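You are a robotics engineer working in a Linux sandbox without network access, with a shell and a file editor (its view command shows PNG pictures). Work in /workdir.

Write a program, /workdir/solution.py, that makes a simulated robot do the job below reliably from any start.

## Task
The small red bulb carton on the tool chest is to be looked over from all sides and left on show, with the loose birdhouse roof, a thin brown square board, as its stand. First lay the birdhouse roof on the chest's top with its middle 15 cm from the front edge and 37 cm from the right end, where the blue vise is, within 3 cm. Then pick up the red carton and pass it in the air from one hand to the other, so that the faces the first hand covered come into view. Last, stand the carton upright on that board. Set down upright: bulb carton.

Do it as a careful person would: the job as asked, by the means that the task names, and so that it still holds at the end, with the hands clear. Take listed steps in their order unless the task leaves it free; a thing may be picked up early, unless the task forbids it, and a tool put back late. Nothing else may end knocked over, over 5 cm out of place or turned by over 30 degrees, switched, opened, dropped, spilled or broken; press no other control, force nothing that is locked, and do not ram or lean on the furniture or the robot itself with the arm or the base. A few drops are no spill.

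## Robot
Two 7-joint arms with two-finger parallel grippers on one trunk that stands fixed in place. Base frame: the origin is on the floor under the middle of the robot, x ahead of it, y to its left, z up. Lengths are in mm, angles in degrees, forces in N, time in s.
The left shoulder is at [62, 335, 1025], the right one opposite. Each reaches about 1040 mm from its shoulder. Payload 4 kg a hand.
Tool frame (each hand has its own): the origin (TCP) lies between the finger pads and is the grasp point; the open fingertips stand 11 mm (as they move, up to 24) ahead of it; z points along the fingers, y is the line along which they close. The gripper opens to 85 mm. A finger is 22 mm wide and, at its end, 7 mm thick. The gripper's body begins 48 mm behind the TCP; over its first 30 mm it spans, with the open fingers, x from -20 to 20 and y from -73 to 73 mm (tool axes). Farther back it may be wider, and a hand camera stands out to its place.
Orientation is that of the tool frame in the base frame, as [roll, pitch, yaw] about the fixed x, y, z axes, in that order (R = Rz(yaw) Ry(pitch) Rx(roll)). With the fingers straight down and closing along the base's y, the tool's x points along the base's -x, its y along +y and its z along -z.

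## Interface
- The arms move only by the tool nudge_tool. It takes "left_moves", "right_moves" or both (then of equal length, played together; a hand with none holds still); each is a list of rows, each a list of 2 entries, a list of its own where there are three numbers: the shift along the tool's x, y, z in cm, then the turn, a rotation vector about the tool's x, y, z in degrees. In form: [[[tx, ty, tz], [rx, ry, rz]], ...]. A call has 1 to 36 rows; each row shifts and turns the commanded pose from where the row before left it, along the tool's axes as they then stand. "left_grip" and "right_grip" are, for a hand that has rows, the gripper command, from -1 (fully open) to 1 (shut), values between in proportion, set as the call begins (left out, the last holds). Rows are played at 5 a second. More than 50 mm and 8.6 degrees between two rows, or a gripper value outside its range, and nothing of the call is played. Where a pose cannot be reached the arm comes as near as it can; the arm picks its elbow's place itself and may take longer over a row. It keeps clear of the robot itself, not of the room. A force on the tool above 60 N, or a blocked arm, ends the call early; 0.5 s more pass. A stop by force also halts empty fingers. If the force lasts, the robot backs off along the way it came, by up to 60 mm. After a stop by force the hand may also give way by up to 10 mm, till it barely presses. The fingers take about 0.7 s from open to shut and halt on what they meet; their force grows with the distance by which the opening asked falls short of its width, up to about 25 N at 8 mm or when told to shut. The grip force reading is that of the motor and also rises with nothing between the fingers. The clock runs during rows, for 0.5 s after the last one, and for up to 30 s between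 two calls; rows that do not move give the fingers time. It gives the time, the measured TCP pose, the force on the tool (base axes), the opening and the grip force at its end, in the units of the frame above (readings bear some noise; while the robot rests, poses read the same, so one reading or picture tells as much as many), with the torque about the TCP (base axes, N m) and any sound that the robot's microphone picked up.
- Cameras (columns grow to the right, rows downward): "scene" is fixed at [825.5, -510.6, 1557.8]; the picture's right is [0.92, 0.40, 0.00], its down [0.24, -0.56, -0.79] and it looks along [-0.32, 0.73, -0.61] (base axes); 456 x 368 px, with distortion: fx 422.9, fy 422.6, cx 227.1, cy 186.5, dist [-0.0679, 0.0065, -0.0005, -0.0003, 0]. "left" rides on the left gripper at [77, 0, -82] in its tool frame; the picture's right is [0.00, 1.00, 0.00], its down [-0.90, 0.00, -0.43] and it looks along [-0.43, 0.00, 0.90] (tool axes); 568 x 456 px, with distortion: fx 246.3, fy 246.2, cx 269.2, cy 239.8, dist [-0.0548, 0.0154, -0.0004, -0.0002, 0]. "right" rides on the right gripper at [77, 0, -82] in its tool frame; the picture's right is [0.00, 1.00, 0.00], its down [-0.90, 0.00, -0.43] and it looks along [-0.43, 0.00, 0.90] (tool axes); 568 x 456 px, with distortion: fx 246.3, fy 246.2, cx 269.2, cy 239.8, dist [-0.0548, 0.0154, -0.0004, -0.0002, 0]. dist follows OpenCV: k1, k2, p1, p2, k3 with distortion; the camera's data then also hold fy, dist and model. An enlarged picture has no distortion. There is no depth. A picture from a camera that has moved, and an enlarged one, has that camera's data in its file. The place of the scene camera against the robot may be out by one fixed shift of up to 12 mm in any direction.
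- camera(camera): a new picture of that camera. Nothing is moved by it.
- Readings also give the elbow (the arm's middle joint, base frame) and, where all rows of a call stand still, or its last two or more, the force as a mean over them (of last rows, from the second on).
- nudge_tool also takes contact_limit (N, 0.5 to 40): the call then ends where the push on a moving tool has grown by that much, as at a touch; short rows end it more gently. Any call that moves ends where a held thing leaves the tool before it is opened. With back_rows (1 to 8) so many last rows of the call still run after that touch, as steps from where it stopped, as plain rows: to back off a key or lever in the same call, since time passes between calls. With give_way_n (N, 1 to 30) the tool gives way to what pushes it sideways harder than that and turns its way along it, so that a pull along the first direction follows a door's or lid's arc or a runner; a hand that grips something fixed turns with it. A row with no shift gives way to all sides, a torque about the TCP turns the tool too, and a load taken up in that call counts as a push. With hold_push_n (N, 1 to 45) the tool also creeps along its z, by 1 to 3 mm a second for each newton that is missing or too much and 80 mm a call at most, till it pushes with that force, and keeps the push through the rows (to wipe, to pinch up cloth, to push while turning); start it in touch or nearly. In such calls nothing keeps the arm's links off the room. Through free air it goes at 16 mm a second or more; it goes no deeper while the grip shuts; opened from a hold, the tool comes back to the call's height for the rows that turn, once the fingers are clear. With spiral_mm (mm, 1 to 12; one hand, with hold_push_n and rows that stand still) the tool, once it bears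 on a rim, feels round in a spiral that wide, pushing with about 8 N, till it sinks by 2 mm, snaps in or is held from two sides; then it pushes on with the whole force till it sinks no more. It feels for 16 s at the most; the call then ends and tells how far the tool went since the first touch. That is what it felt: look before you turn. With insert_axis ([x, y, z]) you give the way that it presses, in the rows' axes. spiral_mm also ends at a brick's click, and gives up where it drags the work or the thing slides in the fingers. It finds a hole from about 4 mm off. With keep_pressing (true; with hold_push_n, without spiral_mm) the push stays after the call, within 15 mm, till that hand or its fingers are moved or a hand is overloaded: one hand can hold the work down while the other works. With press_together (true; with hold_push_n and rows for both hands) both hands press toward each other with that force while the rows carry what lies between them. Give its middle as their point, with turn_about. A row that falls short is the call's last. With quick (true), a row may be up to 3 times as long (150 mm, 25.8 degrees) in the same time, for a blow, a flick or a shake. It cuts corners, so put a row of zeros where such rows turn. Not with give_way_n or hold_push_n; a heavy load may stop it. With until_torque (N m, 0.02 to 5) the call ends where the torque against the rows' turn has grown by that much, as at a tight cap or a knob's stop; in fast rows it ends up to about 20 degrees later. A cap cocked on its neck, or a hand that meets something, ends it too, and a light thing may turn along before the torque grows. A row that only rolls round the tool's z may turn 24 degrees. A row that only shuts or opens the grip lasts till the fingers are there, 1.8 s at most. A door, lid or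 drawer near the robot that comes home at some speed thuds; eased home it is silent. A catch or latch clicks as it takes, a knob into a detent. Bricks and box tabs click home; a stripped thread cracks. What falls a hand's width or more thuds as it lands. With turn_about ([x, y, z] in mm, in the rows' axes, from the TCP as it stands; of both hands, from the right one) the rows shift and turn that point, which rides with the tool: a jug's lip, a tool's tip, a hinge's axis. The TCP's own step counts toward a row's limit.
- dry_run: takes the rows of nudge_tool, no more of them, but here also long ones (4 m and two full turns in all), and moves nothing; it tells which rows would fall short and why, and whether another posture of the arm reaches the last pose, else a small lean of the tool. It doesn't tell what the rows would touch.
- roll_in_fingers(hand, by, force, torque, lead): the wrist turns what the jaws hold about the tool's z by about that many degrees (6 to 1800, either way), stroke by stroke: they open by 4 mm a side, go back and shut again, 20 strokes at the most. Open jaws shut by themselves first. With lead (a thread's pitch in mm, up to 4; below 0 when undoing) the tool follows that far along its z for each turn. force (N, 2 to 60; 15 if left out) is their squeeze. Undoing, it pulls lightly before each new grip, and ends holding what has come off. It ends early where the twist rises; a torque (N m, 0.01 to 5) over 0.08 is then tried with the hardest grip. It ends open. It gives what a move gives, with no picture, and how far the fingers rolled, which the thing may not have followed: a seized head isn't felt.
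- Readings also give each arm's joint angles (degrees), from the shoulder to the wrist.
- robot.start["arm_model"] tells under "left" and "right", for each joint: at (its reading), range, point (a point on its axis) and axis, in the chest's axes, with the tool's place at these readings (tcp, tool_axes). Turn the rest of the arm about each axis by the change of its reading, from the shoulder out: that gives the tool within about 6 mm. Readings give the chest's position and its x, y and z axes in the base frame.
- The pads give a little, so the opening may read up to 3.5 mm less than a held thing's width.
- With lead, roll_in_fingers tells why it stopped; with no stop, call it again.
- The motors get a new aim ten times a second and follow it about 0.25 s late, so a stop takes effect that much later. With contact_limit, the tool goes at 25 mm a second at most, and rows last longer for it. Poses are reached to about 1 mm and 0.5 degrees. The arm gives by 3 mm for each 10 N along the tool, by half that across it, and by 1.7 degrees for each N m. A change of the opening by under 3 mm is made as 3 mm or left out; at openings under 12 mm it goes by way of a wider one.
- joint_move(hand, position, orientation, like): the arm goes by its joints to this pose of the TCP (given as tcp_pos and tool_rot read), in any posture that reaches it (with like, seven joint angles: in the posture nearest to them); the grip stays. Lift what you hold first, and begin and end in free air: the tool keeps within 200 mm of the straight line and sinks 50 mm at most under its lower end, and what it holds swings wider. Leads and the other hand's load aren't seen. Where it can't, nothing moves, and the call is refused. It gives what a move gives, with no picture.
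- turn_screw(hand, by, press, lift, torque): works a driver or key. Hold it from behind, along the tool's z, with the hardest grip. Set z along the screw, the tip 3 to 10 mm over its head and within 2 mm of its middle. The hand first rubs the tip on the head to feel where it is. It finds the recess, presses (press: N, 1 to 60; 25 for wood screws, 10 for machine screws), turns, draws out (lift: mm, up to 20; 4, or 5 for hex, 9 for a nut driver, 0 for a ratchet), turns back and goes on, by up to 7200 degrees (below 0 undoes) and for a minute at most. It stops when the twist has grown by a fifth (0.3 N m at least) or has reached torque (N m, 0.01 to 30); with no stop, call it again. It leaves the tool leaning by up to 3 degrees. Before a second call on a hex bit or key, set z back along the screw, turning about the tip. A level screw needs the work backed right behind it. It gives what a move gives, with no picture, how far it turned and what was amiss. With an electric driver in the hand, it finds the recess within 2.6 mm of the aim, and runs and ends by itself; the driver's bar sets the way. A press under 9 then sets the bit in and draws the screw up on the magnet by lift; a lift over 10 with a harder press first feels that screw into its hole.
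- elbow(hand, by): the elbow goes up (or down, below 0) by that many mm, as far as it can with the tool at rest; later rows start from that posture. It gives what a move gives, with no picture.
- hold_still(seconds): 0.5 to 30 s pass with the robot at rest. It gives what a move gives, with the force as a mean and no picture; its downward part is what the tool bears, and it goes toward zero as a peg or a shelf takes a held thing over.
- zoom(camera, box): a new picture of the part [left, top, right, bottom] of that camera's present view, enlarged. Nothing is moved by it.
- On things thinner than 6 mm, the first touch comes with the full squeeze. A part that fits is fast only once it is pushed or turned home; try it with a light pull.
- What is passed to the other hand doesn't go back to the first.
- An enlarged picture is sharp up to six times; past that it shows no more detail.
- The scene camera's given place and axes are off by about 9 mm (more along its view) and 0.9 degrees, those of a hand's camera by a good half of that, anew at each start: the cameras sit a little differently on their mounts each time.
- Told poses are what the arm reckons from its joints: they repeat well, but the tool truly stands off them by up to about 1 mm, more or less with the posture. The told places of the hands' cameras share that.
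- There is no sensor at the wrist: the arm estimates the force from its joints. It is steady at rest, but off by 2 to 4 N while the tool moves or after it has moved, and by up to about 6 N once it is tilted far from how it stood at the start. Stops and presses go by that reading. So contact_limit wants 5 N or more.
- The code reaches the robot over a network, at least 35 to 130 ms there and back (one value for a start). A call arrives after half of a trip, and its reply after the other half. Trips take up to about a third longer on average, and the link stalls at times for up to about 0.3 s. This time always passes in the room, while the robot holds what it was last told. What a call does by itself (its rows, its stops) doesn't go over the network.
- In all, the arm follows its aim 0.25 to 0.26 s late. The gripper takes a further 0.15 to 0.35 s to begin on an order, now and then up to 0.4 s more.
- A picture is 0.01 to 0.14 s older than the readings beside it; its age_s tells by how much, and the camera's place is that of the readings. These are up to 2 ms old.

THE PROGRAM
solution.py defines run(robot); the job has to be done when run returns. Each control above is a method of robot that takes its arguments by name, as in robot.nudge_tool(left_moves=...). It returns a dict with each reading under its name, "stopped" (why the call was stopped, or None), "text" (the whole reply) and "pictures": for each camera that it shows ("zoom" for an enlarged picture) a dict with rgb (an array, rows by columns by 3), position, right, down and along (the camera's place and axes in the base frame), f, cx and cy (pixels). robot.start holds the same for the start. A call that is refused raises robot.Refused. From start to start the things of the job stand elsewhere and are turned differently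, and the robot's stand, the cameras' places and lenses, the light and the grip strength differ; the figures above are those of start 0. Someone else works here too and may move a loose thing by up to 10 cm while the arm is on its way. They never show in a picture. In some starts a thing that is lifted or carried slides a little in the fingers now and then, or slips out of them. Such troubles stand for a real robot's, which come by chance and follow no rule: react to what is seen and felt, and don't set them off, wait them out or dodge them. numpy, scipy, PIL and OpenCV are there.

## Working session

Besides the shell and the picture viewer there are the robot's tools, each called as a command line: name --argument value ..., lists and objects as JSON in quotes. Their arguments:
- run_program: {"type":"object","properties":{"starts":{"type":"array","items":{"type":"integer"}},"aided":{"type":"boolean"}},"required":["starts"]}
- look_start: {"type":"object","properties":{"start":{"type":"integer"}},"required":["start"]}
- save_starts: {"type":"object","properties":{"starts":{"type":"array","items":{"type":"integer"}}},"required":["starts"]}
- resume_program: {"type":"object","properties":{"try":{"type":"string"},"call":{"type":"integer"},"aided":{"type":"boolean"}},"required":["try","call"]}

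Start 0 reads:
t: 0.0
left_tcp_pos: [324.7, 189.4, 1187.6]
left_tool_rot: [180.0, 0.0, -180.0]
left_wrist_force: [0.0, 0.0, 0.0]
left_ft_torque: [0.0, 0.0, 0.0]
left_opening: 85.3
left_grasp_force: 0.0
left_joint angles: [26.1, -1.4, -1.5, 81.9, 0.0, 99.4, 152.4]
left_elbow: [53.1, 338.9, 1444.9]
right_tcp_pos: [415.1, -197.8, 1137.1]
right_tool_rot: [-180.0, 0.0, -180.0]
right_wrist_force: [0.0, 0.0, 0.0]
right_ft_torque: [0.0, 0.0, 0.0]
right_opening: 85.3
right_grasp_force: 0.0
right_joint angles: [-19.8, 14.8, -53.7, 78.8, 11.9, 92.2, 147.5]
right_elbow: [154.0, -372.2, 1432.9]
chest position: [-0.1, -0.1, 1024.9]
chest axes: [[1.0, 0.0, 0.0], [0.0, 1.0, 0.0], [0.0, 0.0, 1.0]]
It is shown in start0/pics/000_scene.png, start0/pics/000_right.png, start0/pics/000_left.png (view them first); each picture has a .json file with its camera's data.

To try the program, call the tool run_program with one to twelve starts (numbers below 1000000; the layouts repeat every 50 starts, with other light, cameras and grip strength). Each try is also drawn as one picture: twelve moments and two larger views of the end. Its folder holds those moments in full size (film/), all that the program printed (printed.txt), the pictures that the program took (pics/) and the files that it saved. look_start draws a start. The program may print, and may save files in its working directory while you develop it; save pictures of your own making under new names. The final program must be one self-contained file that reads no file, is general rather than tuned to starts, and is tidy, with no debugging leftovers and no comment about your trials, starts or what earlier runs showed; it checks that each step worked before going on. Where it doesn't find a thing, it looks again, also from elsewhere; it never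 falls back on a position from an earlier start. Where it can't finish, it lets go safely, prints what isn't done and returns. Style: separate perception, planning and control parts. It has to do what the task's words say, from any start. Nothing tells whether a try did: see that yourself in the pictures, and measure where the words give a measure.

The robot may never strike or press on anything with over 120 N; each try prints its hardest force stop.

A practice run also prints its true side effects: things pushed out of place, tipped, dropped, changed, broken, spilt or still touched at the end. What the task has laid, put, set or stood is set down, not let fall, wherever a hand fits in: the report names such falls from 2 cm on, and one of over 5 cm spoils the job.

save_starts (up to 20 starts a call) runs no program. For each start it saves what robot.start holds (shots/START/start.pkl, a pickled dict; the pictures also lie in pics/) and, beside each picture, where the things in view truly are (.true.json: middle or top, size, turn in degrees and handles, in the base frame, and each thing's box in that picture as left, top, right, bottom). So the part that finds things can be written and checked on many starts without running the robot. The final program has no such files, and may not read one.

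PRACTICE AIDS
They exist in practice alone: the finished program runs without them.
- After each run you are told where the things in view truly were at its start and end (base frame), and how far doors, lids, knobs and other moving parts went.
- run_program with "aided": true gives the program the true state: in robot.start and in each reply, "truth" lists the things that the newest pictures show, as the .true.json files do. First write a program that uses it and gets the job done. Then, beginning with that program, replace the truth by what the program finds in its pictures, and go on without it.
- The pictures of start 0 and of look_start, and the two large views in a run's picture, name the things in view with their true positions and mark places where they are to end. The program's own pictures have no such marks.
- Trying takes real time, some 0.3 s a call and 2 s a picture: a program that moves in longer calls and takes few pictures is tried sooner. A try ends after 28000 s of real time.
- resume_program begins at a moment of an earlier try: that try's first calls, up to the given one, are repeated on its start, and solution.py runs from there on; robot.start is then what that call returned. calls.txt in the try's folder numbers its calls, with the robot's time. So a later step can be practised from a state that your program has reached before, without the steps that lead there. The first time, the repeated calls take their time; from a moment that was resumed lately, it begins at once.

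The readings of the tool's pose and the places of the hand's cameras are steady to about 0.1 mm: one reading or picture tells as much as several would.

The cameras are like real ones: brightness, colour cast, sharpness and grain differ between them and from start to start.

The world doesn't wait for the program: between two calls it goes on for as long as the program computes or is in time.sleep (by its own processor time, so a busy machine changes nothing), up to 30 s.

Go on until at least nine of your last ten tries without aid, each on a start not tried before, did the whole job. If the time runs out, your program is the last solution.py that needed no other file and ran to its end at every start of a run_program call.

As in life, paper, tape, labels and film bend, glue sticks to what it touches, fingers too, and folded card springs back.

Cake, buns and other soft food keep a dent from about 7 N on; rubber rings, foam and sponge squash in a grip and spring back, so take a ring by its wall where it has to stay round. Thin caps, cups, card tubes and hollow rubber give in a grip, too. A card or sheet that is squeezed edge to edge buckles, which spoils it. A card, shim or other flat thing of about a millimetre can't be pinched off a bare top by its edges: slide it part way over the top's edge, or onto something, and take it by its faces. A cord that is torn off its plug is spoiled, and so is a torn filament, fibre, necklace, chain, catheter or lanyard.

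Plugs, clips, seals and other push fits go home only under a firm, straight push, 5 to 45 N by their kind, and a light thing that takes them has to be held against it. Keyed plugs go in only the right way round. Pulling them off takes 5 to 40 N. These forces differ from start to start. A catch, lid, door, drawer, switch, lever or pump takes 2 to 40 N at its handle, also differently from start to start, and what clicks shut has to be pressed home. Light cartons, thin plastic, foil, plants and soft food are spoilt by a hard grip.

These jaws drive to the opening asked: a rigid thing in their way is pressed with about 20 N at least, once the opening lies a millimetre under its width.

```bash
cd /workdir; ls -laR . | head -50; cat start0/pics/*.json; nproc; python3 -c "import cv2, scipy, numpy; print(cv2.__version__, scipy.__version__, numpy.__version__)"
```

```text
.:
total 16
drwxr-xr-x  4 agent agent 4096 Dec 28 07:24 .
drwxr-xr-x 22 root  root  4096 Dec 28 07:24 ..
drwxr-xr-x  2 agent agent 4096 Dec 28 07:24 pics
drwxr-xr-x  3 agent agent 4096 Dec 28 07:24 start0

./pics:
total 8
drwxr-xr-x 2 agent agent 4096 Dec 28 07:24 .
drwxr-xr-x 4 agent agent 4096 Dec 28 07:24 ..

./start0:
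total 12
drwxr-xr-x 3 agent agent 4096 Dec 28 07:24 .
drwxr-xr-x 4 agent agent 4096 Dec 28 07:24 ..
drwxr-xr-x 2 agent agent 4096 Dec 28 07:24 pics

./start0/pics:
total 1004
drwxr-xr-x 2 agent agent   4096 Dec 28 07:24 .
drwxr-xr-x 3 agent agent   4096 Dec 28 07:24 ..
-rw-r--r-- 1 agent agent    272 Jan  1  1970 000_left.json
-rw-r--r-- 1 agent agent 397232 Jan  1  1970 000_left.png
-rw-r--r-- 1 agent agent    272 Jan  1  1970 000_right.json
-rw-r--r-- 1 agent agent 349641 Jan  1  1970 000_right.png
-rw-r--r-- 1 agent agent    275 Jan  1  1970 000_scene.json
-rw-r--r-- 1 agent agent 255276 Jan  1  1970 000_scene.png
{"position": [247.5, 189.6, 1269.0], "right": [0.0007, 1.0, -0.0015], "down": [0.9027, -0.0, 0.4303], "along": [0.4303, -0.0017, -0.9027], "f": 246.3, "cx": 269.2, "cy": 239.8, "fy": 246.2, "dist": [-0.0548, 0.0154, -0.0004, -0.0002, 0], "model": "radial", "age_s": 0.029}{"position": [339.5, -198.2, 1218.8], "right": [0.0, 1.0, -0.0011], "down": [0.9026, 0.0004, 0.4305], "along": [0.4305, -0.0011, -0.9026], "f": 246.3, "cx": 269.2, "cy": 239.8, "fy": 246.2, "dist": [-0.0548, 0.0154, -0.0004, -0.0002, 0], "model": "radial", "age_s": 0.045}{"position": [825.5, -510.6, 1557.8], "right": [0.9154, 0.4026, 0.0], "down": [0.2447, -0.5563, -0.7941], "along": [-0.3197, 0.727, -0.6077], "f": 422.9, "cx": 227.1, "cy": 186.5, "fy": 422.6, "dist": [-0.0679, 0.0065, -0.0005, -0.0003, 0], "model": "radial", "age_s": 0.086}2
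4.12.0 1.16.1 2.3.5
```

View /workdir/start0/pics/000_scene.png

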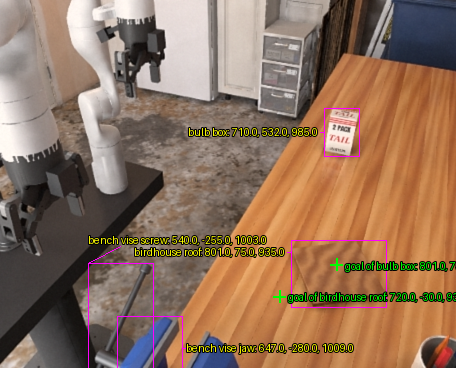

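View /workdir/start0/pics/000_right.png

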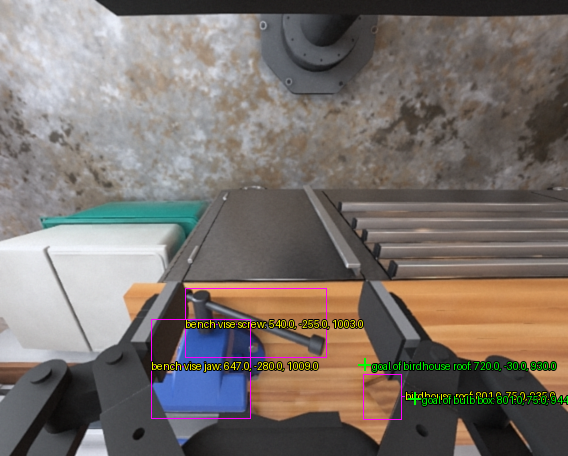

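View /workdir/start0/pics/000_left.png

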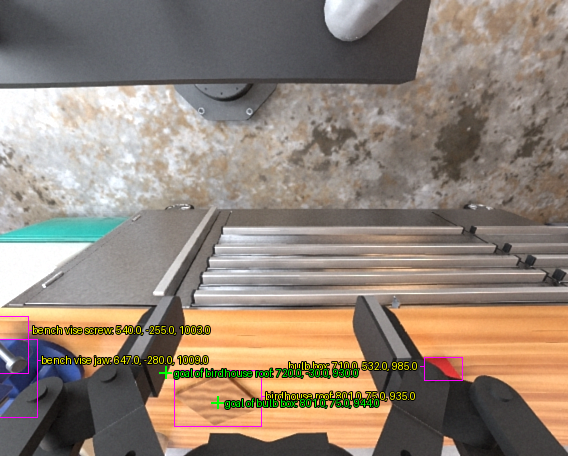

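save_starts --starts '[0,1,2,3,4,5,6,7,8,9,10,11,12,13,14,15,16,17,18,19]'

```text
shots/0: start.pkl, pics/000_scene.true.json, pics/000_right.true.json, pics/000_left.true.json
shots/1: start.pkl, pics/000_scene.true.json, pics/000_right.true.json, pics/000_left.true.json
shots/2: start.pkl, pics/000_scene.true.json, pics/000_right.true.json, pics/000_left.true.json
shots/3: start.pkl, pics/000_scene.true.json, pics/000_right.true.json, pics/000_left.true.json
shots/4: start.pkl, pics/000_scene.true.json, pics/000_right.true.json, pics/000_left.true.json
shots/5: start.pkl, pics/000_scene.true.json, pics/000_right.true.json, pics/000_left.true.json
shots/6: start.pkl, pics/000_scene.true.json, pics/000_right.true.json, pics/000_left.true.json
shots/7: start.pkl, pics/000_scene.true.json, pics/000_right.true.json, pics/000_left.true.json
shots/8: start.pkl, pics/000_scene.true.json, pics/000_right.true.json, pics/000_left.true.json
shots/9: start.pkl, pics/000_scene.true.json, pics/000_right.true.json, pics/000_left.true.json
shots/10: start.pkl, pics/000_scene.true.json, pics/000_right.true.json, pics/000_left.true.json
shots/11: start.pkl, pics/000_scene.true.json, pics/000_right.true.json, pics/000_left.true.json
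shots/12: start.pkl, pics/000_scene.true.json, pics/000_right.true.json, pics/000_left.true.json
shots/13: start.pkl, pics/000_scene.true.json, pics/000_right.true.json, pics/000_left.true.json
shots/14: start.pkl, pics/000_scene.true.json, pics/000_right.true.json, pics/000_left.true.json
shots/15: start.pkl, pics/000_scene.true.json, pics/000_right.true.json, pics/000_left.true.json
shots/16: start.pkl, pics/000_scene.true.json, pics/000_right.true.json, pics/000_left.true.json
shots/17: start.pkl, pics/000_scene.true.json, pics/000_right.true.json, pics/000_left.true.json
shots/18: start.pkl, pics/000_scene.true.json, pics/000_right.true.json, pics/000_left.true.json
shots/19: start.pkl, pics/000_scene.true.json, pics/000_right.true.json, pics/000_left.true.json
```

look_start --start 1

```text
t: 0.0
left_tcp_pos: [344.3, 151.8, 1216.3]
left_tool_rot: [-180.0, 0.0, -180.0]
left_wrist_force: [0.0, 0.0, 0.0]
left_ft_torque: [0.0, 0.0, 0.0]
left_opening: 85.3
left_grasp_force: 0.2
left_joint angles: [31.0, 4.4, -1.0, 70.6, 0.1, 105.0, 148.0]
left_elbow: [89.9, 317.9, 1444.1]
right_tcp_pos: [344.0, -151.7, 1192.4]
right_tool_rot: [180.0, 0.0, -179.9]
right_wrist_force: [0.0, 0.0, 0.0]
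right_ft_torque: [0.0, 0.0, 0.0]
right_opening: 85.3
right_grasp_force: 0.0
right_joint angles: [32.1, 3.5, 0.2, 76.0, 0.0, 100.4, 148.2]
right_elbow: [85.0, -321.1, 1444.9]
chest position: [-0.0, 0.1, 1024.8]
chest axes: [[1.0, 0.0, 0.0], [0.0, 1.0, 0.0], [0.0, 0.0, 1.0]]
pictures: runs/002_start1/pics/000_scene.png, runs/002_start1/pics/000_right.png, runs/002_start1/pics/000_left.png
```

```bash
cd /workdir; cat shots/0/pics/000_scene.true.json; echo; cat shots/0/pics/000_right.true.json; echo; cat shots/0/pics/000_left.true.json; echo; ls shots/0/pics; python3 -c "
import pickle
d=pickle.load(open('shots/0/start.pkl','rb'))
for k,v in d.items():
    if k=='pictures':
        for c,p in v.items(): print(c,{a:(b if a!='rgb' else b.shape) for a,b in p.items()})
    else: print(k,repr(v))
"
```

```text
{"time_s": 0.0, "things": [{"name": "birdhouse roof", "centre": [801.0, 75.0, 935.0], "size": [140.0, 140.0, 11.0], "yaw": -57.0, "tilt": 0, "foot_top_z": [930.0, 941.0], "box": [291, 240, 386, 307]}, {"name": "tool chest top", "top": [805.0, 580.0, 930.0], "size": [1360.0, 380.0], "yaw": -90.0}, {"name": "bulb box", "centre": [710.0, 532.0, 985.0], "size": [70.0, 50.0, 110.0], "yaw": 3.0, "tilt": 0, "foot_top_z": [930.0, 1040.0], "box": [324, 108, 359, 156]}, {"name": "bench vise screw", "centre": [540.0, -255.0, 1003.0], "handles": [[531.0, -180.0, 1042.0]], "moves": "turns", "axis": [-1.0, 0.0, 0.0], "pivot": [653.0, -280.0, 990.0], "now": 3780.0, "shut_open": [0.0, 7200.0], "box": [88, 263, 153, 377]}, {"name": "bench vise jaw", "centre": [647.0, -280.0, 1009.0], "moves": "slides", "axis": [-1.0, 0.0, 0.0], "now": 42.0, "shut_open": [0.0, 80.0], "box": [117, 316, 182, 377]}]}
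{"time_s": 0.0, "things": [{"name": "birdhouse roof", "centre": [801.0, 75.0, 935.0], "size": [140.0, 140.0, 11.0], "yaw": -57.0, "tilt": 0, "foot_top_z": [930.0, 941.0], "box": [363, 374, 401, 419]}, {"name": "tool chest top", "top": [805.0, 580.0, 930.0], "size": [1360.0, 380.0], "yaw": -90.0}, {"name": "bulb box", "centre": [710.0, 532.0, 985.0], "size": [70.0, 50.0, 110.0], "yaw": 3.0, "tilt": 0, "foot_top_z": [930.0, 1040.0]}, {"name": "bench vise screw", "centre": [540.0, -255.0, 1003.0], "handles": [[531.0, -180.0, 1042.0]], "moves": "turns", "axis": [-1.0, 0.0, 0.0], "pivot": [653.0, -280.0, 990.0], "now": 3780.0, "shut_open": [0.0, 7200.0], "box": [185, 288, 326, 357]}, {"name": "bench vise jaw", "centre": [647.0, -280.0, 1009.0], "moves": "slides", "axis": [-1.0, 0.0, 0.0], "now": 42.0, "shut_open": [0.0, 80.0], "box": [151, 319, 250, 418]}]}
{"time_s": 0.0, "things": [{"name": "birdhouse roof", "centre": [801.0, 75.0, 935.0], "size": [140.0, 140.0, 11.0], "yaw": -57.0, "tilt": 0, "foot_top_z": [930.0, 941.0], "box": [174, 370, 261, 426]}, {"name": "tool chest top", "top": [805.0, 580.0, 930.0], "size": [1360.0, 380.0], "yaw": -90.0}, {"name": "bulb box", "centre": [710.0, 532.0, 985.0], "size": [70.0, 50.0, 110.0], "yaw": 3.0, "tilt": 0, "foot_top_z": [930.0, 1040.0], "box": [424, 357, 462, 380]}, {"name": "bench vise screw", "centre": [540.0, -255.0, 1003.0], "handles": [[531.0, -180.0, 1042.0]], "moves": "turns", "axis": [-1.0, 0.0, 0.0], "pivot": [653.0, -280.0, 990.0], "now": 3780.0, "shut_open": [0.0, 7200.0], "box": [-33, 316, 28, 373]}, {"name": "bench vise jaw", "centre": [647.0, -280.0, 1009.0], "moves": "slides", "axis": [-1.0, 0.0, 0.0], "now": 42.0, "shut_open": [0.0, 80.0], "box": [-34, 339, 37, 417]}]}
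000_left.json
000_left.png
000_left.true.json
000_right.json
000_right.png
000_right.true.json
000_scene.json
000_scene.png
000_scene.true.json
stopped None
text 't: 0.0\nleft_tcp_pos: [324.7, 189.4, 1187.6]\nleft_tool_rot: [180.0, 0.0, -180.0]\nleft_wrist_force: [0.0, 0.0, 0.0]\nleft_ft_torque: [0.0, 0.0, 0.0]\nleft_opening: 85.3\nleft_grasp_force: 0.0\nleft_joint angles: [26.1, -1.4, -1.5, 81.9, 0.0, 99.4, 152.4]\nleft_elbow: [53.1, 338.9, 1444.9]\nright_tcp_pos: [415.1, -197.8, 1137.1]\nright_tool_rot: [-180.0, 0.0, -180.0]\nright_wrist_force: [0.0, 0.0, 0.0]\nright_ft_torque: [0.0, 0.0, 0.0]\nright_opening: 85.3\nright_grasp_force: 0.0\nright_joint angles: [-19.8, 14.8, -53.7, 78.8, 11.9, 92.2, 147.5]\nright_elbow: [154.0, -372.2, 1432.9]\nchest position: [-0.1, -0.1, 1024.9]\nchest axes: [[1.0, 0.0, 0.0], [0.0, 1.0, 0.0], [0.0, 0.0, 1.0]]'
t 0.0
left_tcp_pos [324.7, 189.4, 1187.6]
left_tool_rot [180.0, 0.0, -180.0]
left_wrist_force [0.0, 0.0, 0.0]
left_ft_torque [0.0, 0.0, 0.0]
left_opening 85.3
left_grasp_force 0.0
left_joint angles [26.1, -1.4, -1.5, 81.9, 0.0, 99.4, 152.4]
left_elbow [53.1, 338.9, 1444.9]
right_tcp_pos [415.1, -197.8, 1137.1]
right_tool_rot [-180.0, 0.0, -180.0]
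right_wrist_force [0.0, 0.0, 0.0]
right_ft_torque [0.0, 0.0, 0.0]
right_opening 85.3
right_grasp_force 0.0
right_joint angles [-19.8, 14.8, -53.7, 78.8, 11.9, 92.2, 147.5]
right_elbow [154.0, -372.2, 1432.9]
chest position [-0.1, -0.1, 1024.9]
chest axes [[1.0, 0.0, 0.0], [0.0, 1.0, 0.0], [0.0, 0.0, 1.0]]
scene {'position': array([ 825.5, -510.6, 1557.8]), 'right': array([0.9154, 0.4026, 0.    ]), 'down': array([ 0.2447, -0.5563, -0.7941]), 'along': array([-0.3197,  0.727 , -0.6077]), 'f': 422.9, 'cx': 227.1, 'cy': 186.5, 'fy': 422.6, 'dist': array([-0.0679,  0.0065, -0.0005, -0.0003,  0.    ]), 'model': 'radial', 'age_s': 0.086, 'rgb': (368, 456, 3)}
right {'position': array([ 339.5, -198.2, 1218.8]), 'right': array([ 0.    ,  1.    , -0.0011]), 'down': array([9.026e-01, 4.000e-04, 4.305e-01]), 'along': array([ 0.4305, -0.0011, -0.9026]), 'f': 246.3, 'cx': 269.2, 'cy': 239.8, 'fy': 246.2, 'dist': array([-0.0548,  0.0154, -0.0004, -0.0002,  0.    ]), 'model': 'radial', 'age_s': 0.045, 'rgb': (456, 568, 3)}
left {'position': array([ 247.5,  189.6, 1269. ]), 'right': array([ 7.0e-04,  1.0e+00, -1.5e-03]), 'down': array([ 0.9027, -0.    ,  0.4303]), 'along': array([ 0.4303, -0.0017, -0.9027]), 'f': 246.3, 'cx': 269.2, 'cy': 239.8, 'fy': 246.2, 'dist': array([-0.0548,  0.0154, -0.0004, -0.0002,  0.    ]), 'model': 'radial', 'age_s': 0.029, 'rgb': (456, 568, 3)}
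arm_model {'left': {'at': [26.11, -1.38, -1.52, 81.93, -0.04, 99.45, 152.39], 'range': [[-175.0, 175.0], [-126.0, 126.0], [-175.0, 175.0], [2.0, 145.0], [-175.0, 175.0], [-117.0, 117.0], [-175.0, 175.0]], 'point': [[60.0, 330.0, -128.4], [62.4, 334.8, 0.0], [60.6, 342.8, 210.3], [53.1, 339.3, 420.6], [232.3, 238.3, 454.8], [324.8, 189.7, 472.2], [324.7, 189.6, 304.8]], 'axis': [[0.0, 0.0, -1.0], [0.44, 0.898, 0.0], [-0.0216, 0.0106, 0.9997], [0.4637, 0.886, 0.0006], [0.8739, -0.4575, 0.1642], [0.4638, 0.8859, -0.0001], [-0.0001, -0.0001, -1.0]], 'slides': [False, False, False, False, False, False, False], 'tcp': [324.7, 189.5, 162.7], 'tool_axes': [[-1.0, 0.0004, 0.0001], [0.0004, 1.0, -0.0001], [-0.0001, -0.0001, -1.0]]}, 'right': {'at': [-19.81, 14.79, -53.72, 78.84, 11.87, 92.21, 147.49], 'range': [[-175.0, 175.0], [-126.0, 126.0], [-175.0, 175.0], [2.0, 145.0], [-175.0, 175.0], [-117.0, 117.0], [-175.0, 175.0]], 'point': [[60.0, -330.0, -128.4], [58.2, -335.1, 0.0], [106.6, -359.3, 203.4], [153.7, -372.2, 408.1], [325.9, -255.0, 417.5], [415.1, -198.0, 421.6], [415.0, -197.8, 254.2]], 'axis': [[0.0, 0.0, 1.0], [0.3388, 0.9408, 0.0], [-0.2402, 0.0865, -0.9669], [-0.5327, 0.8209, 0.2058], [-0.8426, -0.5371, -0.0388], [-0.5375, 0.8432, 0.0002], [-0.0001, -0.0003, 1.0]], 'slides': [False, False, False, False, False, False, False], 'tcp': [415.0, -197.7, 112.1], 'tool_axes': [[-1.0, -0.0001, -0.0001], [-0.0001, 1.0, 0.0003], [0.0001, 0.0003, -1.0]]}}
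```

save_starts --starts '[20,21,22,23,24,25,26,27,28,29]'

```text
shots/20: start.pkl, pics/000_scene.true.json, pics/000_right.true.json, pics/000_left.true.json
shots/21: start.pkl, pics/000_scene.true.json, pics/000_right.true.json, pics/000_left.true.json
shots/22: start.pkl, pics/000_scene.true.json, pics/000_right.true.json, pics/000_left.true.json
shots/23: start.pkl, pics/000_scene.true.json, pics/000_right.true.json, pics/000_left.true.json
shots/24: start.pkl, pics/000_scene.true.json, pics/000_right.true.json, pics/000_left.true.json
shots/25: start.pkl, pics/000_scene.true.json, pics/000_right.true.json, pics/000_left.true.json
shots/26: start.pkl, pics/000_scene.true.json, pics/000_right.true.json, pics/000_left.true.json
shots/27: start.pkl, pics/000_scene.true.json, pics/000_right.true.json, pics/000_left.true.json
shots/28: start.pkl, pics/000_scene.true.json, pics/000_right.true.json, pics/000_left.true.json
shots/29: start.pkl, pics/000_scene.true.json, pics/000_right.true.json, pics/000_left.true.json
```

```bash
cd /workdir; python3 -c "
import json,pickle,numpy as np
for s in range(30):
    d=pickle.load(open(f'shots/{s}/start.pkl','rb'))
    T={}
    for c in ['left','right','scene']:
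        for t in json.load(open(f'shots/{s}/pics/000_{c}.true.json'))['things']:
            T[t['name']]=t
    b=T.get('birdhouse roof',{});c=T.get('bulb box',{});top=T.get('tool chest top',{})
    print(s,'B',b.get('centre'),b.get('size'),b.get('yaw'),'C',c.get('centre'),c.get('size'),c.get('yaw'),c.get('tilt'),'T',top.get('top'),top.get('size'),top.get('yaw'),'V',T.get('bench vise jaw',{}).get('centre'), [k for k in T if k not in ('birdhouse roof','bulb box','tool chest top','bench vise jaw','bench vise screw')], d['pictures']['scene']['position'],d['chest position'])
"
python3 -c "
from PIL import Image
for c,n in [('scene',0),('left',1),('right',2)]:
  for k in range(2):
    ims=[Image.open(f'/workdir/shots/{s}/pics/000_{c}.png') for s in range(k*12,k*12+12)]
    w,h=ims[0].size
    M=Image.new('RGB',(w*4,h*3))
    for i,im in enumerate(ims): M.paste(im,((i%4)*w,(i//4)*h))
    M.save(f'/workdir/pics/m_{c}{k}.png')
"
```

```text
0 B [801.0, 75.0, 935.0] [140.0, 140.0, 11.0] -57.0 C [710.0, 532.0, 985.0] [70.0, 50.0, 110.0] 3.0 0 T [805.0, 580.0, 930.0] [1360.0, 380.0] -90.0 V [647.0, -280.0, 1009.0] [] [ 825.5 -510.6 1557.8] [-0.1, -0.1, 1024.9]
1 B [814.0, 28.0, 935.0] [140.0, 140.0, 11.0] 42.0 C [822.0, 289.0, 985.0] [70.0, 50.0, 110.0] 12.0 0 T [855.0, 530.0, 930.0] [1360.0, 380.0] -90.0 V [697.0, -330.0, 1009.0] [] [ 656.4 -583.4 1554.6] [-0.0, 0.1, 1024.8]
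2 B [706.0, 119.0, 935.0] [140.0, 140.0, 11.0] -16.0 C [951.0, 419.0, 985.0] [70.0, 50.0, 110.0] 150.0 0 T [805.0, 480.0, 930.0] [1360.0, 380.0] -90.0 V [647.0, -380.0, 1009.0] ['tool chest key'] [ 698.5 -390.8 1774.9] [0.3, 0.1, 1024.8]
3 B [784.0, -36.0, 935.0] [140.0, 140.0, 11.0] -75.0 C [898.0, 542.0, 985.0] [70.0, 50.0, 110.0] 52.0 0 T [805.0, 480.0, 930.0] [1360.0, 380.0] -90.0 V [647.0, -380.0, 1009.0] [] [1015.7 -528.9 1573.1] [0.0, 0.1, 1024.9]
4 B [734.0, 149.0, 935.0] [140.0, 140.0, 11.0] -32.0 C [789.0, 466.0, 985.0] [70.0, 50.0, 110.0] 14.0 0 T [805.0, 530.0, 930.0] [1360.0, 380.0] -90.0 V [647.0, -330.0, 1009.0] ['tool chest key'] [ 841.  -494.5 1507.5] [0.1, -0.2, 1024.8]
5 B [702.0, 167.0, 935.0] [140.0, 140.0, 11.0] -144.0 C [590.0, 393.0, 985.0] [70.0, 50.0, 110.0] 16.0 0 T None None None V [597.0, -330.0, 1009.0] ['tool chest key'] [ 822.2  586.7 1682.9] [-0.2, 0.1, 1024.7]
6 B [636.0, -44.0, 935.0] [140.0, 140.0, 11.0] -9.0 C [813.0, 364.0, 985.0] [70.0, 50.0, 110.0] 89.0 0 T None None None V [647.0, -330.0, 1009.0] ['tool chest key'] [ 850.8 -415.4 1716. ] [-0.2, 0.2, 1024.8]
7 B [811.0, 67.0, 935.0] [140.0, 140.0, 11.0] 8.0 C [737.0, 323.0, 985.0] [70.0, 50.0, 110.0] -73.0 0 T [805.0, 580.0, 930.0] [1360.0, 380.0] -90.0 V [647.0, -280.0, 1009.0] [] [ 821.6 -464.5 1618.1] [0.0, -0.1, 1024.8]
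8 B [679.0, 3.0, 935.0] [140.0, 140.0, 11.0] -151.0 C [587.0, 441.0, 985.0] [70.0, 50.0, 110.0] -70.0 0 T [755.0, 530.0, 930.0] [1360.0, 380.0] -90.0 V [597.0, -330.0, 1009.0] ['tool chest key'] [ 671.7 -536.4 1531.3] [-0.2, -0.4, 1025.0]
9 B [775.0, 136.0, 935.0] [140.0, 140.0, 11.0] 78.0 C [734.0, 494.0, 985.0] [70.0, 50.0, 110.0] 163.0 0 T [805.0, 580.0, 930.0] [1360.0, 380.0] -90.0 V [647.0, -280.0, 1009.0] [] [ 727.9  720.7 1711. ] [-0.0, 0.1, 1024.9]
10 B [752.0, 118.0, 935.0] [140.0, 140.0, 11.0] 2.0 C [856.0, 397.0, 985.0] [70.0, 50.0, 110.0] 52.0 0 T [805.0, 530.0, 930.0] [1360.0, 380.0] -90.0 V [647.0, -330.0, 1009.0] ['tool chest key'] [ 822.3 -502.2 1565.5] [0.1, -0.1, 1024.8]
11 B [708.0, 207.0, 935.0] [140.0, 140.0, 11.0] 159.0 C [753.0, 498.0, 985.0] [70.0, 50.0, 110.0] 74.0 0 T [805.0, 580.0, 930.0] [1360.0, 380.0] -90.0 V [647.0, -280.0, 1009.0] ['tool chest key'] [ 917.8 -414.  1488.4] [-0.2, 0.1, 1024.9]
12 B [806.0, -108.0, 935.0] [140.0, 140.0, 11.0] -41.0 C [734.0, 397.0, 985.0] [70.0, 50.0, 110.0] 132.0 0 T [805.0, 530.0, 930.0] [1360.0, 380.0] -90.0 V [647.0, -330.0, 1009.0] ['tool chest key'] [ 798.6 -451.5 1736.7] [-0.2, 0.0, 1024.6]
13 B [651.0, -63.0, 935.0] [140.0, 140.0, 11.0] -61.0 C [762.0, 395.0, 985.0] [70.0, 50.0, 110.0] 172.0 0 T [805.0, 530.0, 930.0] [1360.0, 380.0] -90.0 V [647.0, -330.0, 1009.0] [] [ 824.2 -580.4 1522.6] [-0.1, 0.1, 1024.6]
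14 B [717.0, 70.0, 935.0] [140.0, 140.0, 11.0] -104.0 C [689.0, 408.0, 985.0] [70.0, 50.0, 110.0] -135.0 0 T None None None V [647.0, -280.0, 1009.0] ['marker', 'pencil'] [ 745.5  614.7 1694.4] [-0.0, -0.0, 1024.8]
15 B [741.0, 179.0, 935.0] [140.0, 140.0, 11.0] 21.0 C [792.0, 470.0, 985.0] [70.0, 50.0, 110.0] 166.0 0 T [755.0, 530.0, 930.0] [1360.0, 380.0] -90.0 V [597.0, -330.0, 1009.0] [] [ 822.3  866.4 1531. ] [-0.1, -0.1, 1024.7]
16 B [640.0, 28.0, 935.0] [140.0, 140.0, 11.0] -165.0 C [820.0, 274.0, 985.0] [70.0, 50.0, 110.0] -66.0 0 T [755.0, 530.0, 930.0] [1360.0, 380.0] -90.0 V [597.0, -330.0, 1009.0] ['tool chest key'] [ 971.4 -511.7 1487.5] [0.0, -0.2, 1024.8]
17 B [671.0, -3.0, 935.0] [140.0, 140.0, 11.0] 153.0 C [972.0, 409.0, 985.0] [70.0, 50.0, 110.0] -157.0 0 T [805.0, 530.0, 930.0] [1360.0, 380.0] -90.0 V [647.0, -330.0, 1009.0] ['tool chest key'] [ 732.6 -412.8 1780.3] [-0.1, 0.1, 1024.7]
18 B [794.0, -84.0, 935.0] [140.0, 140.0, 11.0] 154.0 C [725.0, 200.0, 985.0] [70.0, 50.0, 110.0] -146.0 0 T [805.0, 480.0, 930.0] [1360.0, 380.0] -90.0 V [647.0, -380.0, 1009.0] [] [ 641.  -622.2 1545.9] [-0.1, 0.0, 1024.7]
19 B [805.0, 82.0, 935.0] [140.0, 140.0, 11.0] -137.0 C [866.0, 308.0, 985.0] [70.0, 50.0, 110.0] -176.0 0 T [805.0, 530.0, 930.0] [1360.0, 380.0] -90.0 V [647.0, -330.0, 1009.0] [] [ 719.1 -535.5 1580.2] [-0.0, -0.3, 1024.7]
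20 B [635.0, 44.0, 935.0] [140.0, 140.0, 11.0] -157.0 C [600.0, 534.0, 985.0] [70.0, 50.0, 110.0] -61.0 0 T [755.0, 580.0, 930.0] [1360.0, 380.0] -90.0 V [597.0, -280.0, 1009.0] [] [ 656.7 -447.3 1542.7] [-0.0, 0.0, 1024.5]
21 B [656.0, 62.0, 935.0] [140.0, 140.0, 11.0] -65.0 C [833.0, 382.0, 985.0] [70.0, 50.0, 110.0] 153.0 0 T [805.0, 530.0, 930.0] [1360.0, 380.0] -90.0 V [647.0, -330.0, 1009.0] [] [ 595.   713.3 1691.2] [-0.0, -0.2, 1024.9]
22 B [714.0, 85.0, 935.0] [140.0, 140.0, 11.0] -51.0 C [681.0, 328.0, 985.0] [70.0, 50.0, 110.0] 166.0 0 T None None None V [647.0, -330.0, 1009.0] [] [ 629.5  684.3 1624. ] [-0.1, -0.0, 1024.8]
23 B [615.0, 43.0, 935.0] [140.0, 140.0, 11.0] -45.0 C [802.0, 246.0, 985.0] [70.0, 50.0, 110.0] -73.0 0 T None None None V [597.0, -330.0, 1009.0] ['tool chest key'] [ 576.8  603.9 1648.8] [-0.1, -0.0, 1024.9]
24 B [708.0, 9.0, 935.0] [140.0, 140.0, 11.0] 35.0 C [688.0, 429.0, 985.0] [70.0, 50.0, 110.0] -155.0 0 T None None None V [647.0, -330.0, 1009.0] [] [ 872.4  811.7 1512.9] [-0.0, -0.1, 1024.7]
25 B [760.0, 202.0, 935.0] [140.0, 140.0, 11.0] 31.0 C [851.0, 390.0, 985.0] [70.0, 50.0, 110.0] 96.0 0 T [805.0, 580.0, 930.0] [1360.0, 380.0] -90.0 V [647.0, -280.0, 1009.0] [] [ 721.6  641.2 1753.4] [0.1, -0.1, 1024.8]
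26 B [831.0, 154.0, 935.0] [140.0, 140.0, 11.0] 22.0 C [831.0, 433.0, 985.0] [70.0, 50.0, 110.0] 54.0 0 T [855.0, 530.0, 930.0] [1360.0, 380.0] -90.0 V [697.0, -330.0, 1009.0] ['tool chest key'] [ 723.9  678.7 1778.3] [0.0, -0.0, 1025.0]
27 B [786.0, -53.0, 935.0] [140.0, 140.0, 11.0] -15.0 C [621.0, 225.0, 985.0] [70.0, 50.0, 110.0] 84.0 0 T [805.0, 530.0, 930.0] [1360.0, 380.0] -90.0 V [647.0, -330.0, 1009.0] [] [ 616.8 -522.4 1587. ] [0.1, -0.0, 1024.9]
28 B [750.0, 104.0, 935.0] [140.0, 140.0, 11.0] 62.0 C [917.0, 341.0, 985.0] [70.0, 50.0, 110.0] 3.0 0 T [855.0, 530.0, 930.0] [1360.0, 380.0] -90.0 V [697.0, -330.0, 1009.0] ['tool chest key'] [ 945.  -776.5 1836.2] [0.3, -0.0, 1024.8]
29 B [585.0, -59.0, 935.0] [140.0, 140.0, 11.0] 105.0 C [670.0, 274.0, 985.0] [70.0, 50.0, 110.0] -154.0 0 T [755.0, 530.0, 930.0] [1360.0, 380.0] -90.0 V [597.0, -330.0, 1009.0] ['tool chest key'] [ 701.3  640.9 1541.2] [-0.1, -0.0, 1024.8]
```

View /workdir/pics/m_scene0.png

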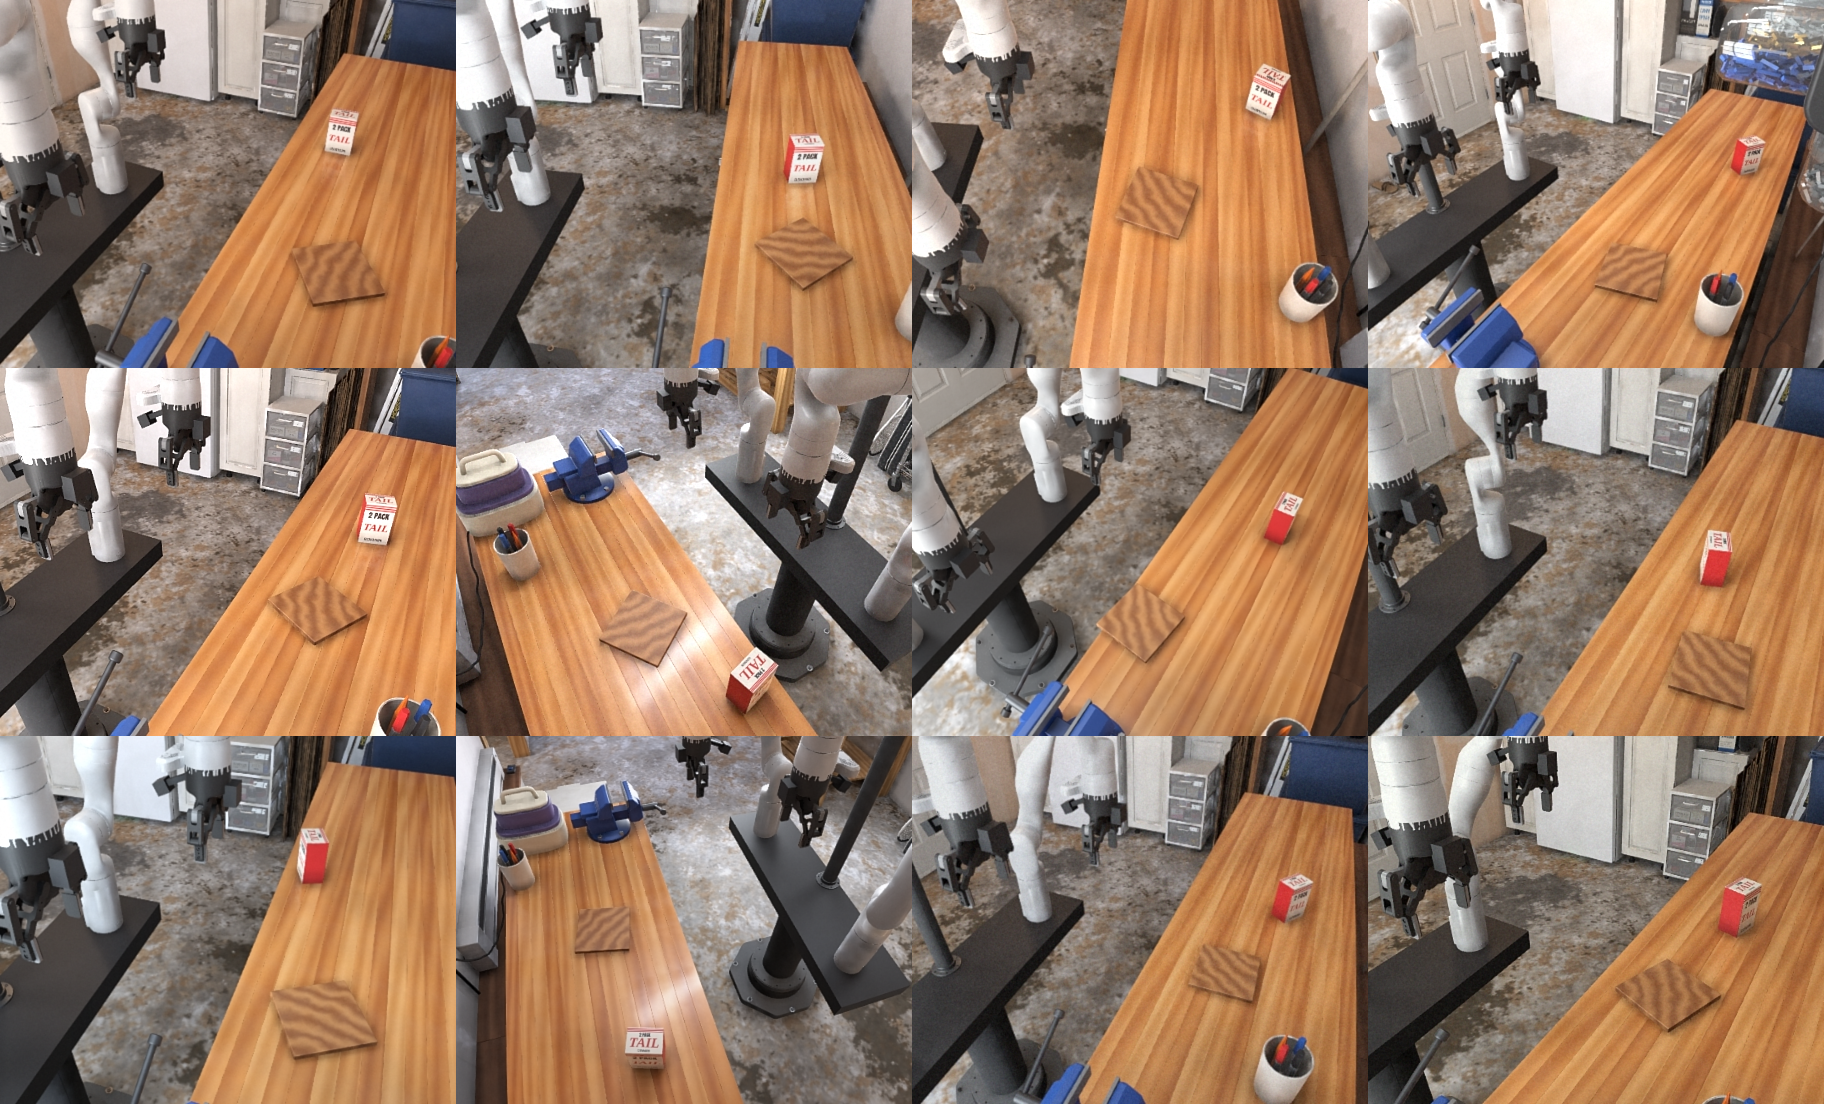

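```bash
mkdir -p /workdir/dev && cd /workdir && cat > dev/base.py <<'EOF'
import numpy as np, cv2, pickle
from scipy.spatial.transform import Rotation as Rot

def pose_of(rep, hand):
    return np.array(rep[hand+'_tcp_pos'],float), Rot.from_euler('xyz', rep[hand+'_tool_rot'], degrees=True).as_matrix()

def tool_axes(yaw, lean=0.0):
    """fingers down, camera behind; lean>0 points the fingers forward along yaw"""
    return (Rot.from_euler('z', yaw, degrees=True)*Rot.from_euler('y', -lean, degrees=True)).as_matrix() @ np.diag([-1.,1,-1])

def rows_between(p0,R0,p1,R1,step=45,turn=8,n=None):
    rv=Rot.from_matrix(R0.T@R1).as_rotvec()
    if n is None: n=max(1,int(np.ceil(np.linalg.norm(p1-p0)/step)),int(np.ceil(np.degrees(np.linalg.norm(rv))/turn)))
    rows=[]
    for i in range(n):
        Ri=R0@Rot.from_rotvec(rv*i/n).as_matrix()
        rows.append([(Ri.T@(p1-p0)/n/10).tolist(), np.degrees(rv/n).tolist()])
    return rows
ZERO=[[0,0,0],[0,0,0]]
class Bot:
    def __init__(s,robot):
        s.r=robot; s.rep=robot.start; s.n=0
    def pose(s,h): return pose_of(s.rep,h)
    def move(s,h,p,R=None,step=45,turn=8,grip=None,tail=0,**kw):
        p0,R0=s.pose(h); p=np.array(p,float)
        if R is None: R=R0
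        rows=rows_between(p0,R0,p,R,step,turn)+[ZERO]*tail
        for i in range(0,len(rows),36):
            a={h+'_moves':rows[i:i+36]}
            if grip is not None: a[h+'_grip']=grip
            s.rep=s.r.nudge_tool(**a,**kw)
        q,Q=s.pose(h)
        print(h,'->',p.round(1),'err',(q-p).round(1),round(np.degrees(Rot.from_matrix(Q.T@R).magnitude()),2),'stop',s.rep['stopped'],'F',s.rep[h+'_wrist_force'],'op',s.rep[h+'_opening'],s.rep[h+'_grasp_force'],'j',s.rep[h+'_joint angles'],'t',s.rep['t'],list(s.rep.get('pictures',{})))
        return s.rep
    def grip(s,h,mm,n=4):
        s.rep=s.r.nudge_tool(**{h+'_moves':[ZERO]*n,h+'_grip':float(np.clip(1-2*mm/85,-1,1))})
        print(h,'grip',mm,'op',s.rep[h+'_opening'],s.rep[h+'_grasp_force'],'F',s.rep[h+'_wrist_force'],s.rep['stopped'])
    def shot(s,cam,name):
        rep=s.r.camera(camera=cam)
        pickle.dump(rep,open(f'{name}.pkl','wb'))
        return rep
def truth(rep,name):
    t=rep['truth']
    if isinstance(t,dict): t=t.get('things',t)
    for x in t:
        if x['name']==name: return x
EOF
cat dev/base.py > solution.py; cat >> solution.py <<'EOF'
def run(robot):
    b=Bot(robot)
    print(robot.start['truth'])
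    B=truth(robot.start,'birdhouse roof'); C=truth(robot.start,'bulb box')
    r=b.move('right',[700,-200,1300],tool_axes(0))
    print(r['text']); print(r.keys())
    r=b.shot('right','a_r0'); print(r['text']); print(r.keys())
    b.move('left',[750,350,1300],tool_axes(0))
    b.shot('left','a_l0')
    b.move('right',[B['centre'][0],B['centre'][1],1100],tool_axes(0))
    b.shot('right','a_r1')
    b.move('right',[B['centre'][0],B['centre'][1],975],tool_axes(0))
    b.shot('right','a_r2')
    r=b.move('right',[B['centre'][0],B['centre'][1],930],tool_axes(0),step=5,contact_limit=6)
    print(r['text'])
    p,R=b.pose('right')
    r=b.move('right',[720,-30,p[2]],R,step=10,hold_push_n=8)
    print(r['text'])
    b.move('right',[720,-30,1100],tool_axes(0))
    r=b.shot('right','a_r3'); print(r['truth'])
    c=np.array(C['centre'])
    yaw=(C['yaw']+90+90)%180-90
    b.move('left',[c[0],c[1],1150],tool_axes(yaw))
    r=b.shot('left','a_l1'); print(r['truth'])
    b.move('left',[c[0],c[1],1070],tool_axes(yaw))
    b.shot('left','a_l2')
    b.move('left',[c[0],c[1],1022],tool_axes(yaw),step=10,contact_limit=6)
    b.shot('left','a_l3')
    b.grip('left',74); b.grip('left',71); b.grip('left',68)
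    b.move('left',[c[0],c[1],1080],tool_axes(yaw),step=20)
    r=b.shot('left','a_l4'); print(r['truth'])
    r=robot.zoom(camera='scene',box=[280,60,400,180])
    b.move('left',[c[0],c[1],1015],tool_axes(yaw),step=10,contact_limit=6)
    b.grip('left',85)
    b.move('left',[c[0],c[1],1150],tool_axes(yaw))
EOF
```

```text
(no output)
```

run_program --starts '[0]' --aided true

```text
start 0: the program ran to its end; ended at 28 s after 29 calls; force stops 0; side effects: none; picture: runs/004_start0/film.png
truly, at the start (base frame, mm): birdhouse roof middle [801.0, 75.0, 935.0], turned -57.0 degrees; tool chest top top [805.0, 580.0, 930.0], turned -90.0 degrees; bulb box middle [710.0, 532.0, 985.0], turned 3.0 degrees; bench vise screw middle [540.0, -255.0, 1003.0], turned to 3780.0 degrees (shut 0.0, open 7200.0); bench vise jaw middle [647.0, -280.0, 1009.0], slid to 42.0 (shut 0.0, open 80.0)
truly, at the end (base frame, mm): birdhouse roof middle [801.0, 75.0, 935.0], turned -57.0 degrees; tool chest top top [805.0, 580.0, 930.0], turned -90.0 degrees; bulb box middle [710.0, 532.0, 985.0], turned 3.0 degrees; bench vise jaw middle [647.0, -280.0, 1009.0], slid to 42.0 (shut 0.0, open 80.0); bench vise screw middle [540.0, -255.0, 1003.0], turned to 3780.0 degrees (shut 0.0, open 7200.0); tool chest key middle [582.0, 450.0, 879.0], turned to -0.0 degrees (shut 0.0, open 90.0); marker middle [973.0, -126.0, 1000.0], turned -21.0 degrees; pencil middle [973.0, -102.0, 1000.0], turned -27.0 degrees; yard tool battery middle [938.0, -295.0, 1074.0], turned 0.0 degrees; pen cup middle [985.0, -114.0, 980.0], turned 0.0 degrees; marker middle [997.0, -102.0, 1000.0], turned -61.0 degrees; marker middle [997.0, -126.0, 1000.0], turned -41.0 degrees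; big battery charger middle [938.0, -295.0, 975.0], turned 0.0 degrees
truly, parts that move: bench vise screw turns from 0 (shut) to 7200 (open) degrees: 3780 at the start, 3780 to 3780 on the way, 3780 at the end; bench vise jaw slides from 0 (shut) to 80 (open) mm: 42 at the start, 42 to 42 on the way, 42 at the end; tool chest key turns from 0 (shut) to 90 (open) degrees: -0 at the start, -0 to -0 on the way, -0 at the end
 -> [ 710.  532. 1080.] err [-153.4 -215.1  126.4] 70.01 stop None F [0.8, 1.4, -1.0] op 68.5 0.1 j [-19.3, 38.2, -69.1, 37.7, 41.6, 117.8, 175.6] t 23.8 []
[{'name': 'birdhouse roof', 'centre': [801.0, 75.0, 935.0], 'size': [140.0, 140.0, 11.0], 'yaw': -57.0, 'tilt': 0, 'foot_top_z': [930.0, 941.0]}, {'name': 'tool chest top', 'top': [805.0, 580.0, 930.0], 'size': [1360.0, 380.0], 'yaw': -90.0}, {'name': 'bulb box', 'centre': [710.0, 532.0, 985.0], 'size': [70.0, 50.0, 110.0], 'yaw': 3.0, 'tilt': 0, 'foot_top_z': [930.0, 1040.0]}, {'name': 'bench vise jaw', 'centre': [647.0, -280.0, 1009.0], 'moves': 'slides', 'axis': [-1.0, 0.0, 0.0], 'now': 42.0, 'shut_open': [0.0, 80.0]}, {'name': 'bench vise screw', 'centre': [540.0, -255.0, 1003.0], 'handles': [[531.0, -180.0, 1042.0]], 'moves': 'turns', 'axis': [-1.0, 0.0, 0.0], 'pivot': [653.0, -280.0, 990.0], 'now': 3780.0, 'shut_open': [0.0, 7200.0]}, {'name': 'marker', 'centre': [973.0, -126.0, 1000.0], 'size': [133.0, 14.0, 12.0], 'yaw': -21.0, 'tilt': 90, 'foot_top_z': [934.0, 1067.0]}, {'name': 'tool chest key', 'centre': [582.0, 450.0, 879.0], 'handles': [[573.0, 450.0, 879.0]], 'moves': 'turns', 'axis': [1.0, 0.0, 0.0], 'pivot': [605.0, 450.0, 879.0], 'now': -0.0, 'shut_open': [0.0, 90.0]}, {'name': 'pencil', 'centre': [973.0, -102.0, 1000.0], 'size': [133.0, 14.0, 12.0], 'yaw': -27.0, 'tilt': 90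, 'foot_top_z': [934.0, 1067.0]}, {'name': 'yard tool battery', 'centre': [938.0, -295.0, 1074.0], 'size': [169.0, 100.0, 106.0], 'yaw': 0.0, 'tilt': 0, 'foot_top_z': [1020.0, 1127.0]}, {'name': 'pen cup', 'centre': [985.0, -114.0, 980.0], 'size': [80.0, 78.0, 100.0], 'yaw': 0.0, 'tilt': 0, 'foot_top_z': [930.0, 1030.0]}, {'name': 'marker', 'centre': [997.0, -102.0, 1000.0], 'size': [133.0, 14.0, 12.0], 'yaw': -61.0, 'tilt': 90, 'foot_top_z': [934.0, 1067.0]}, {'name': 'marker', 'centre': [997.0, -126.0, 1000.0], 'size': [133.0, 14.0, 12.0], 'yaw': -41.0, 'tilt': 90, 'foot_top_z': [934.0, 1067.0]}, {'name': 'big battery charger', 'centre': [938.0, -295.0, 975.0], 'size': [213.0, 149.0, 90.0], 'yaw': 0.0, 'tilt': 0, 'foot_top_z': [930.0, 1020.0]}]
left -> [ 710.  532. 1015.] err [-149.4 -208.7  183.9] 68.13 stop None F [-0.1, -0.2, -0.1] op 68.5 0.0 j [-21.9, 40.1, -76.5, 40.0, 46.6, 117.5, 175.3] t 25.2 []
left grip 85 op 85.3 0.0 F [-0.2, -0.3, -0.1] None
left -> [ 710.  532. 1150.] err [-148.8 -206.9   47.4] 67.63 stop None F [-0.1, 1.0, -0.5] op 85.3 0.0 j [-22.8, 40.7, -78.7, 40.5, 47.7, 117.4, 175.3] t 27.8 []
```

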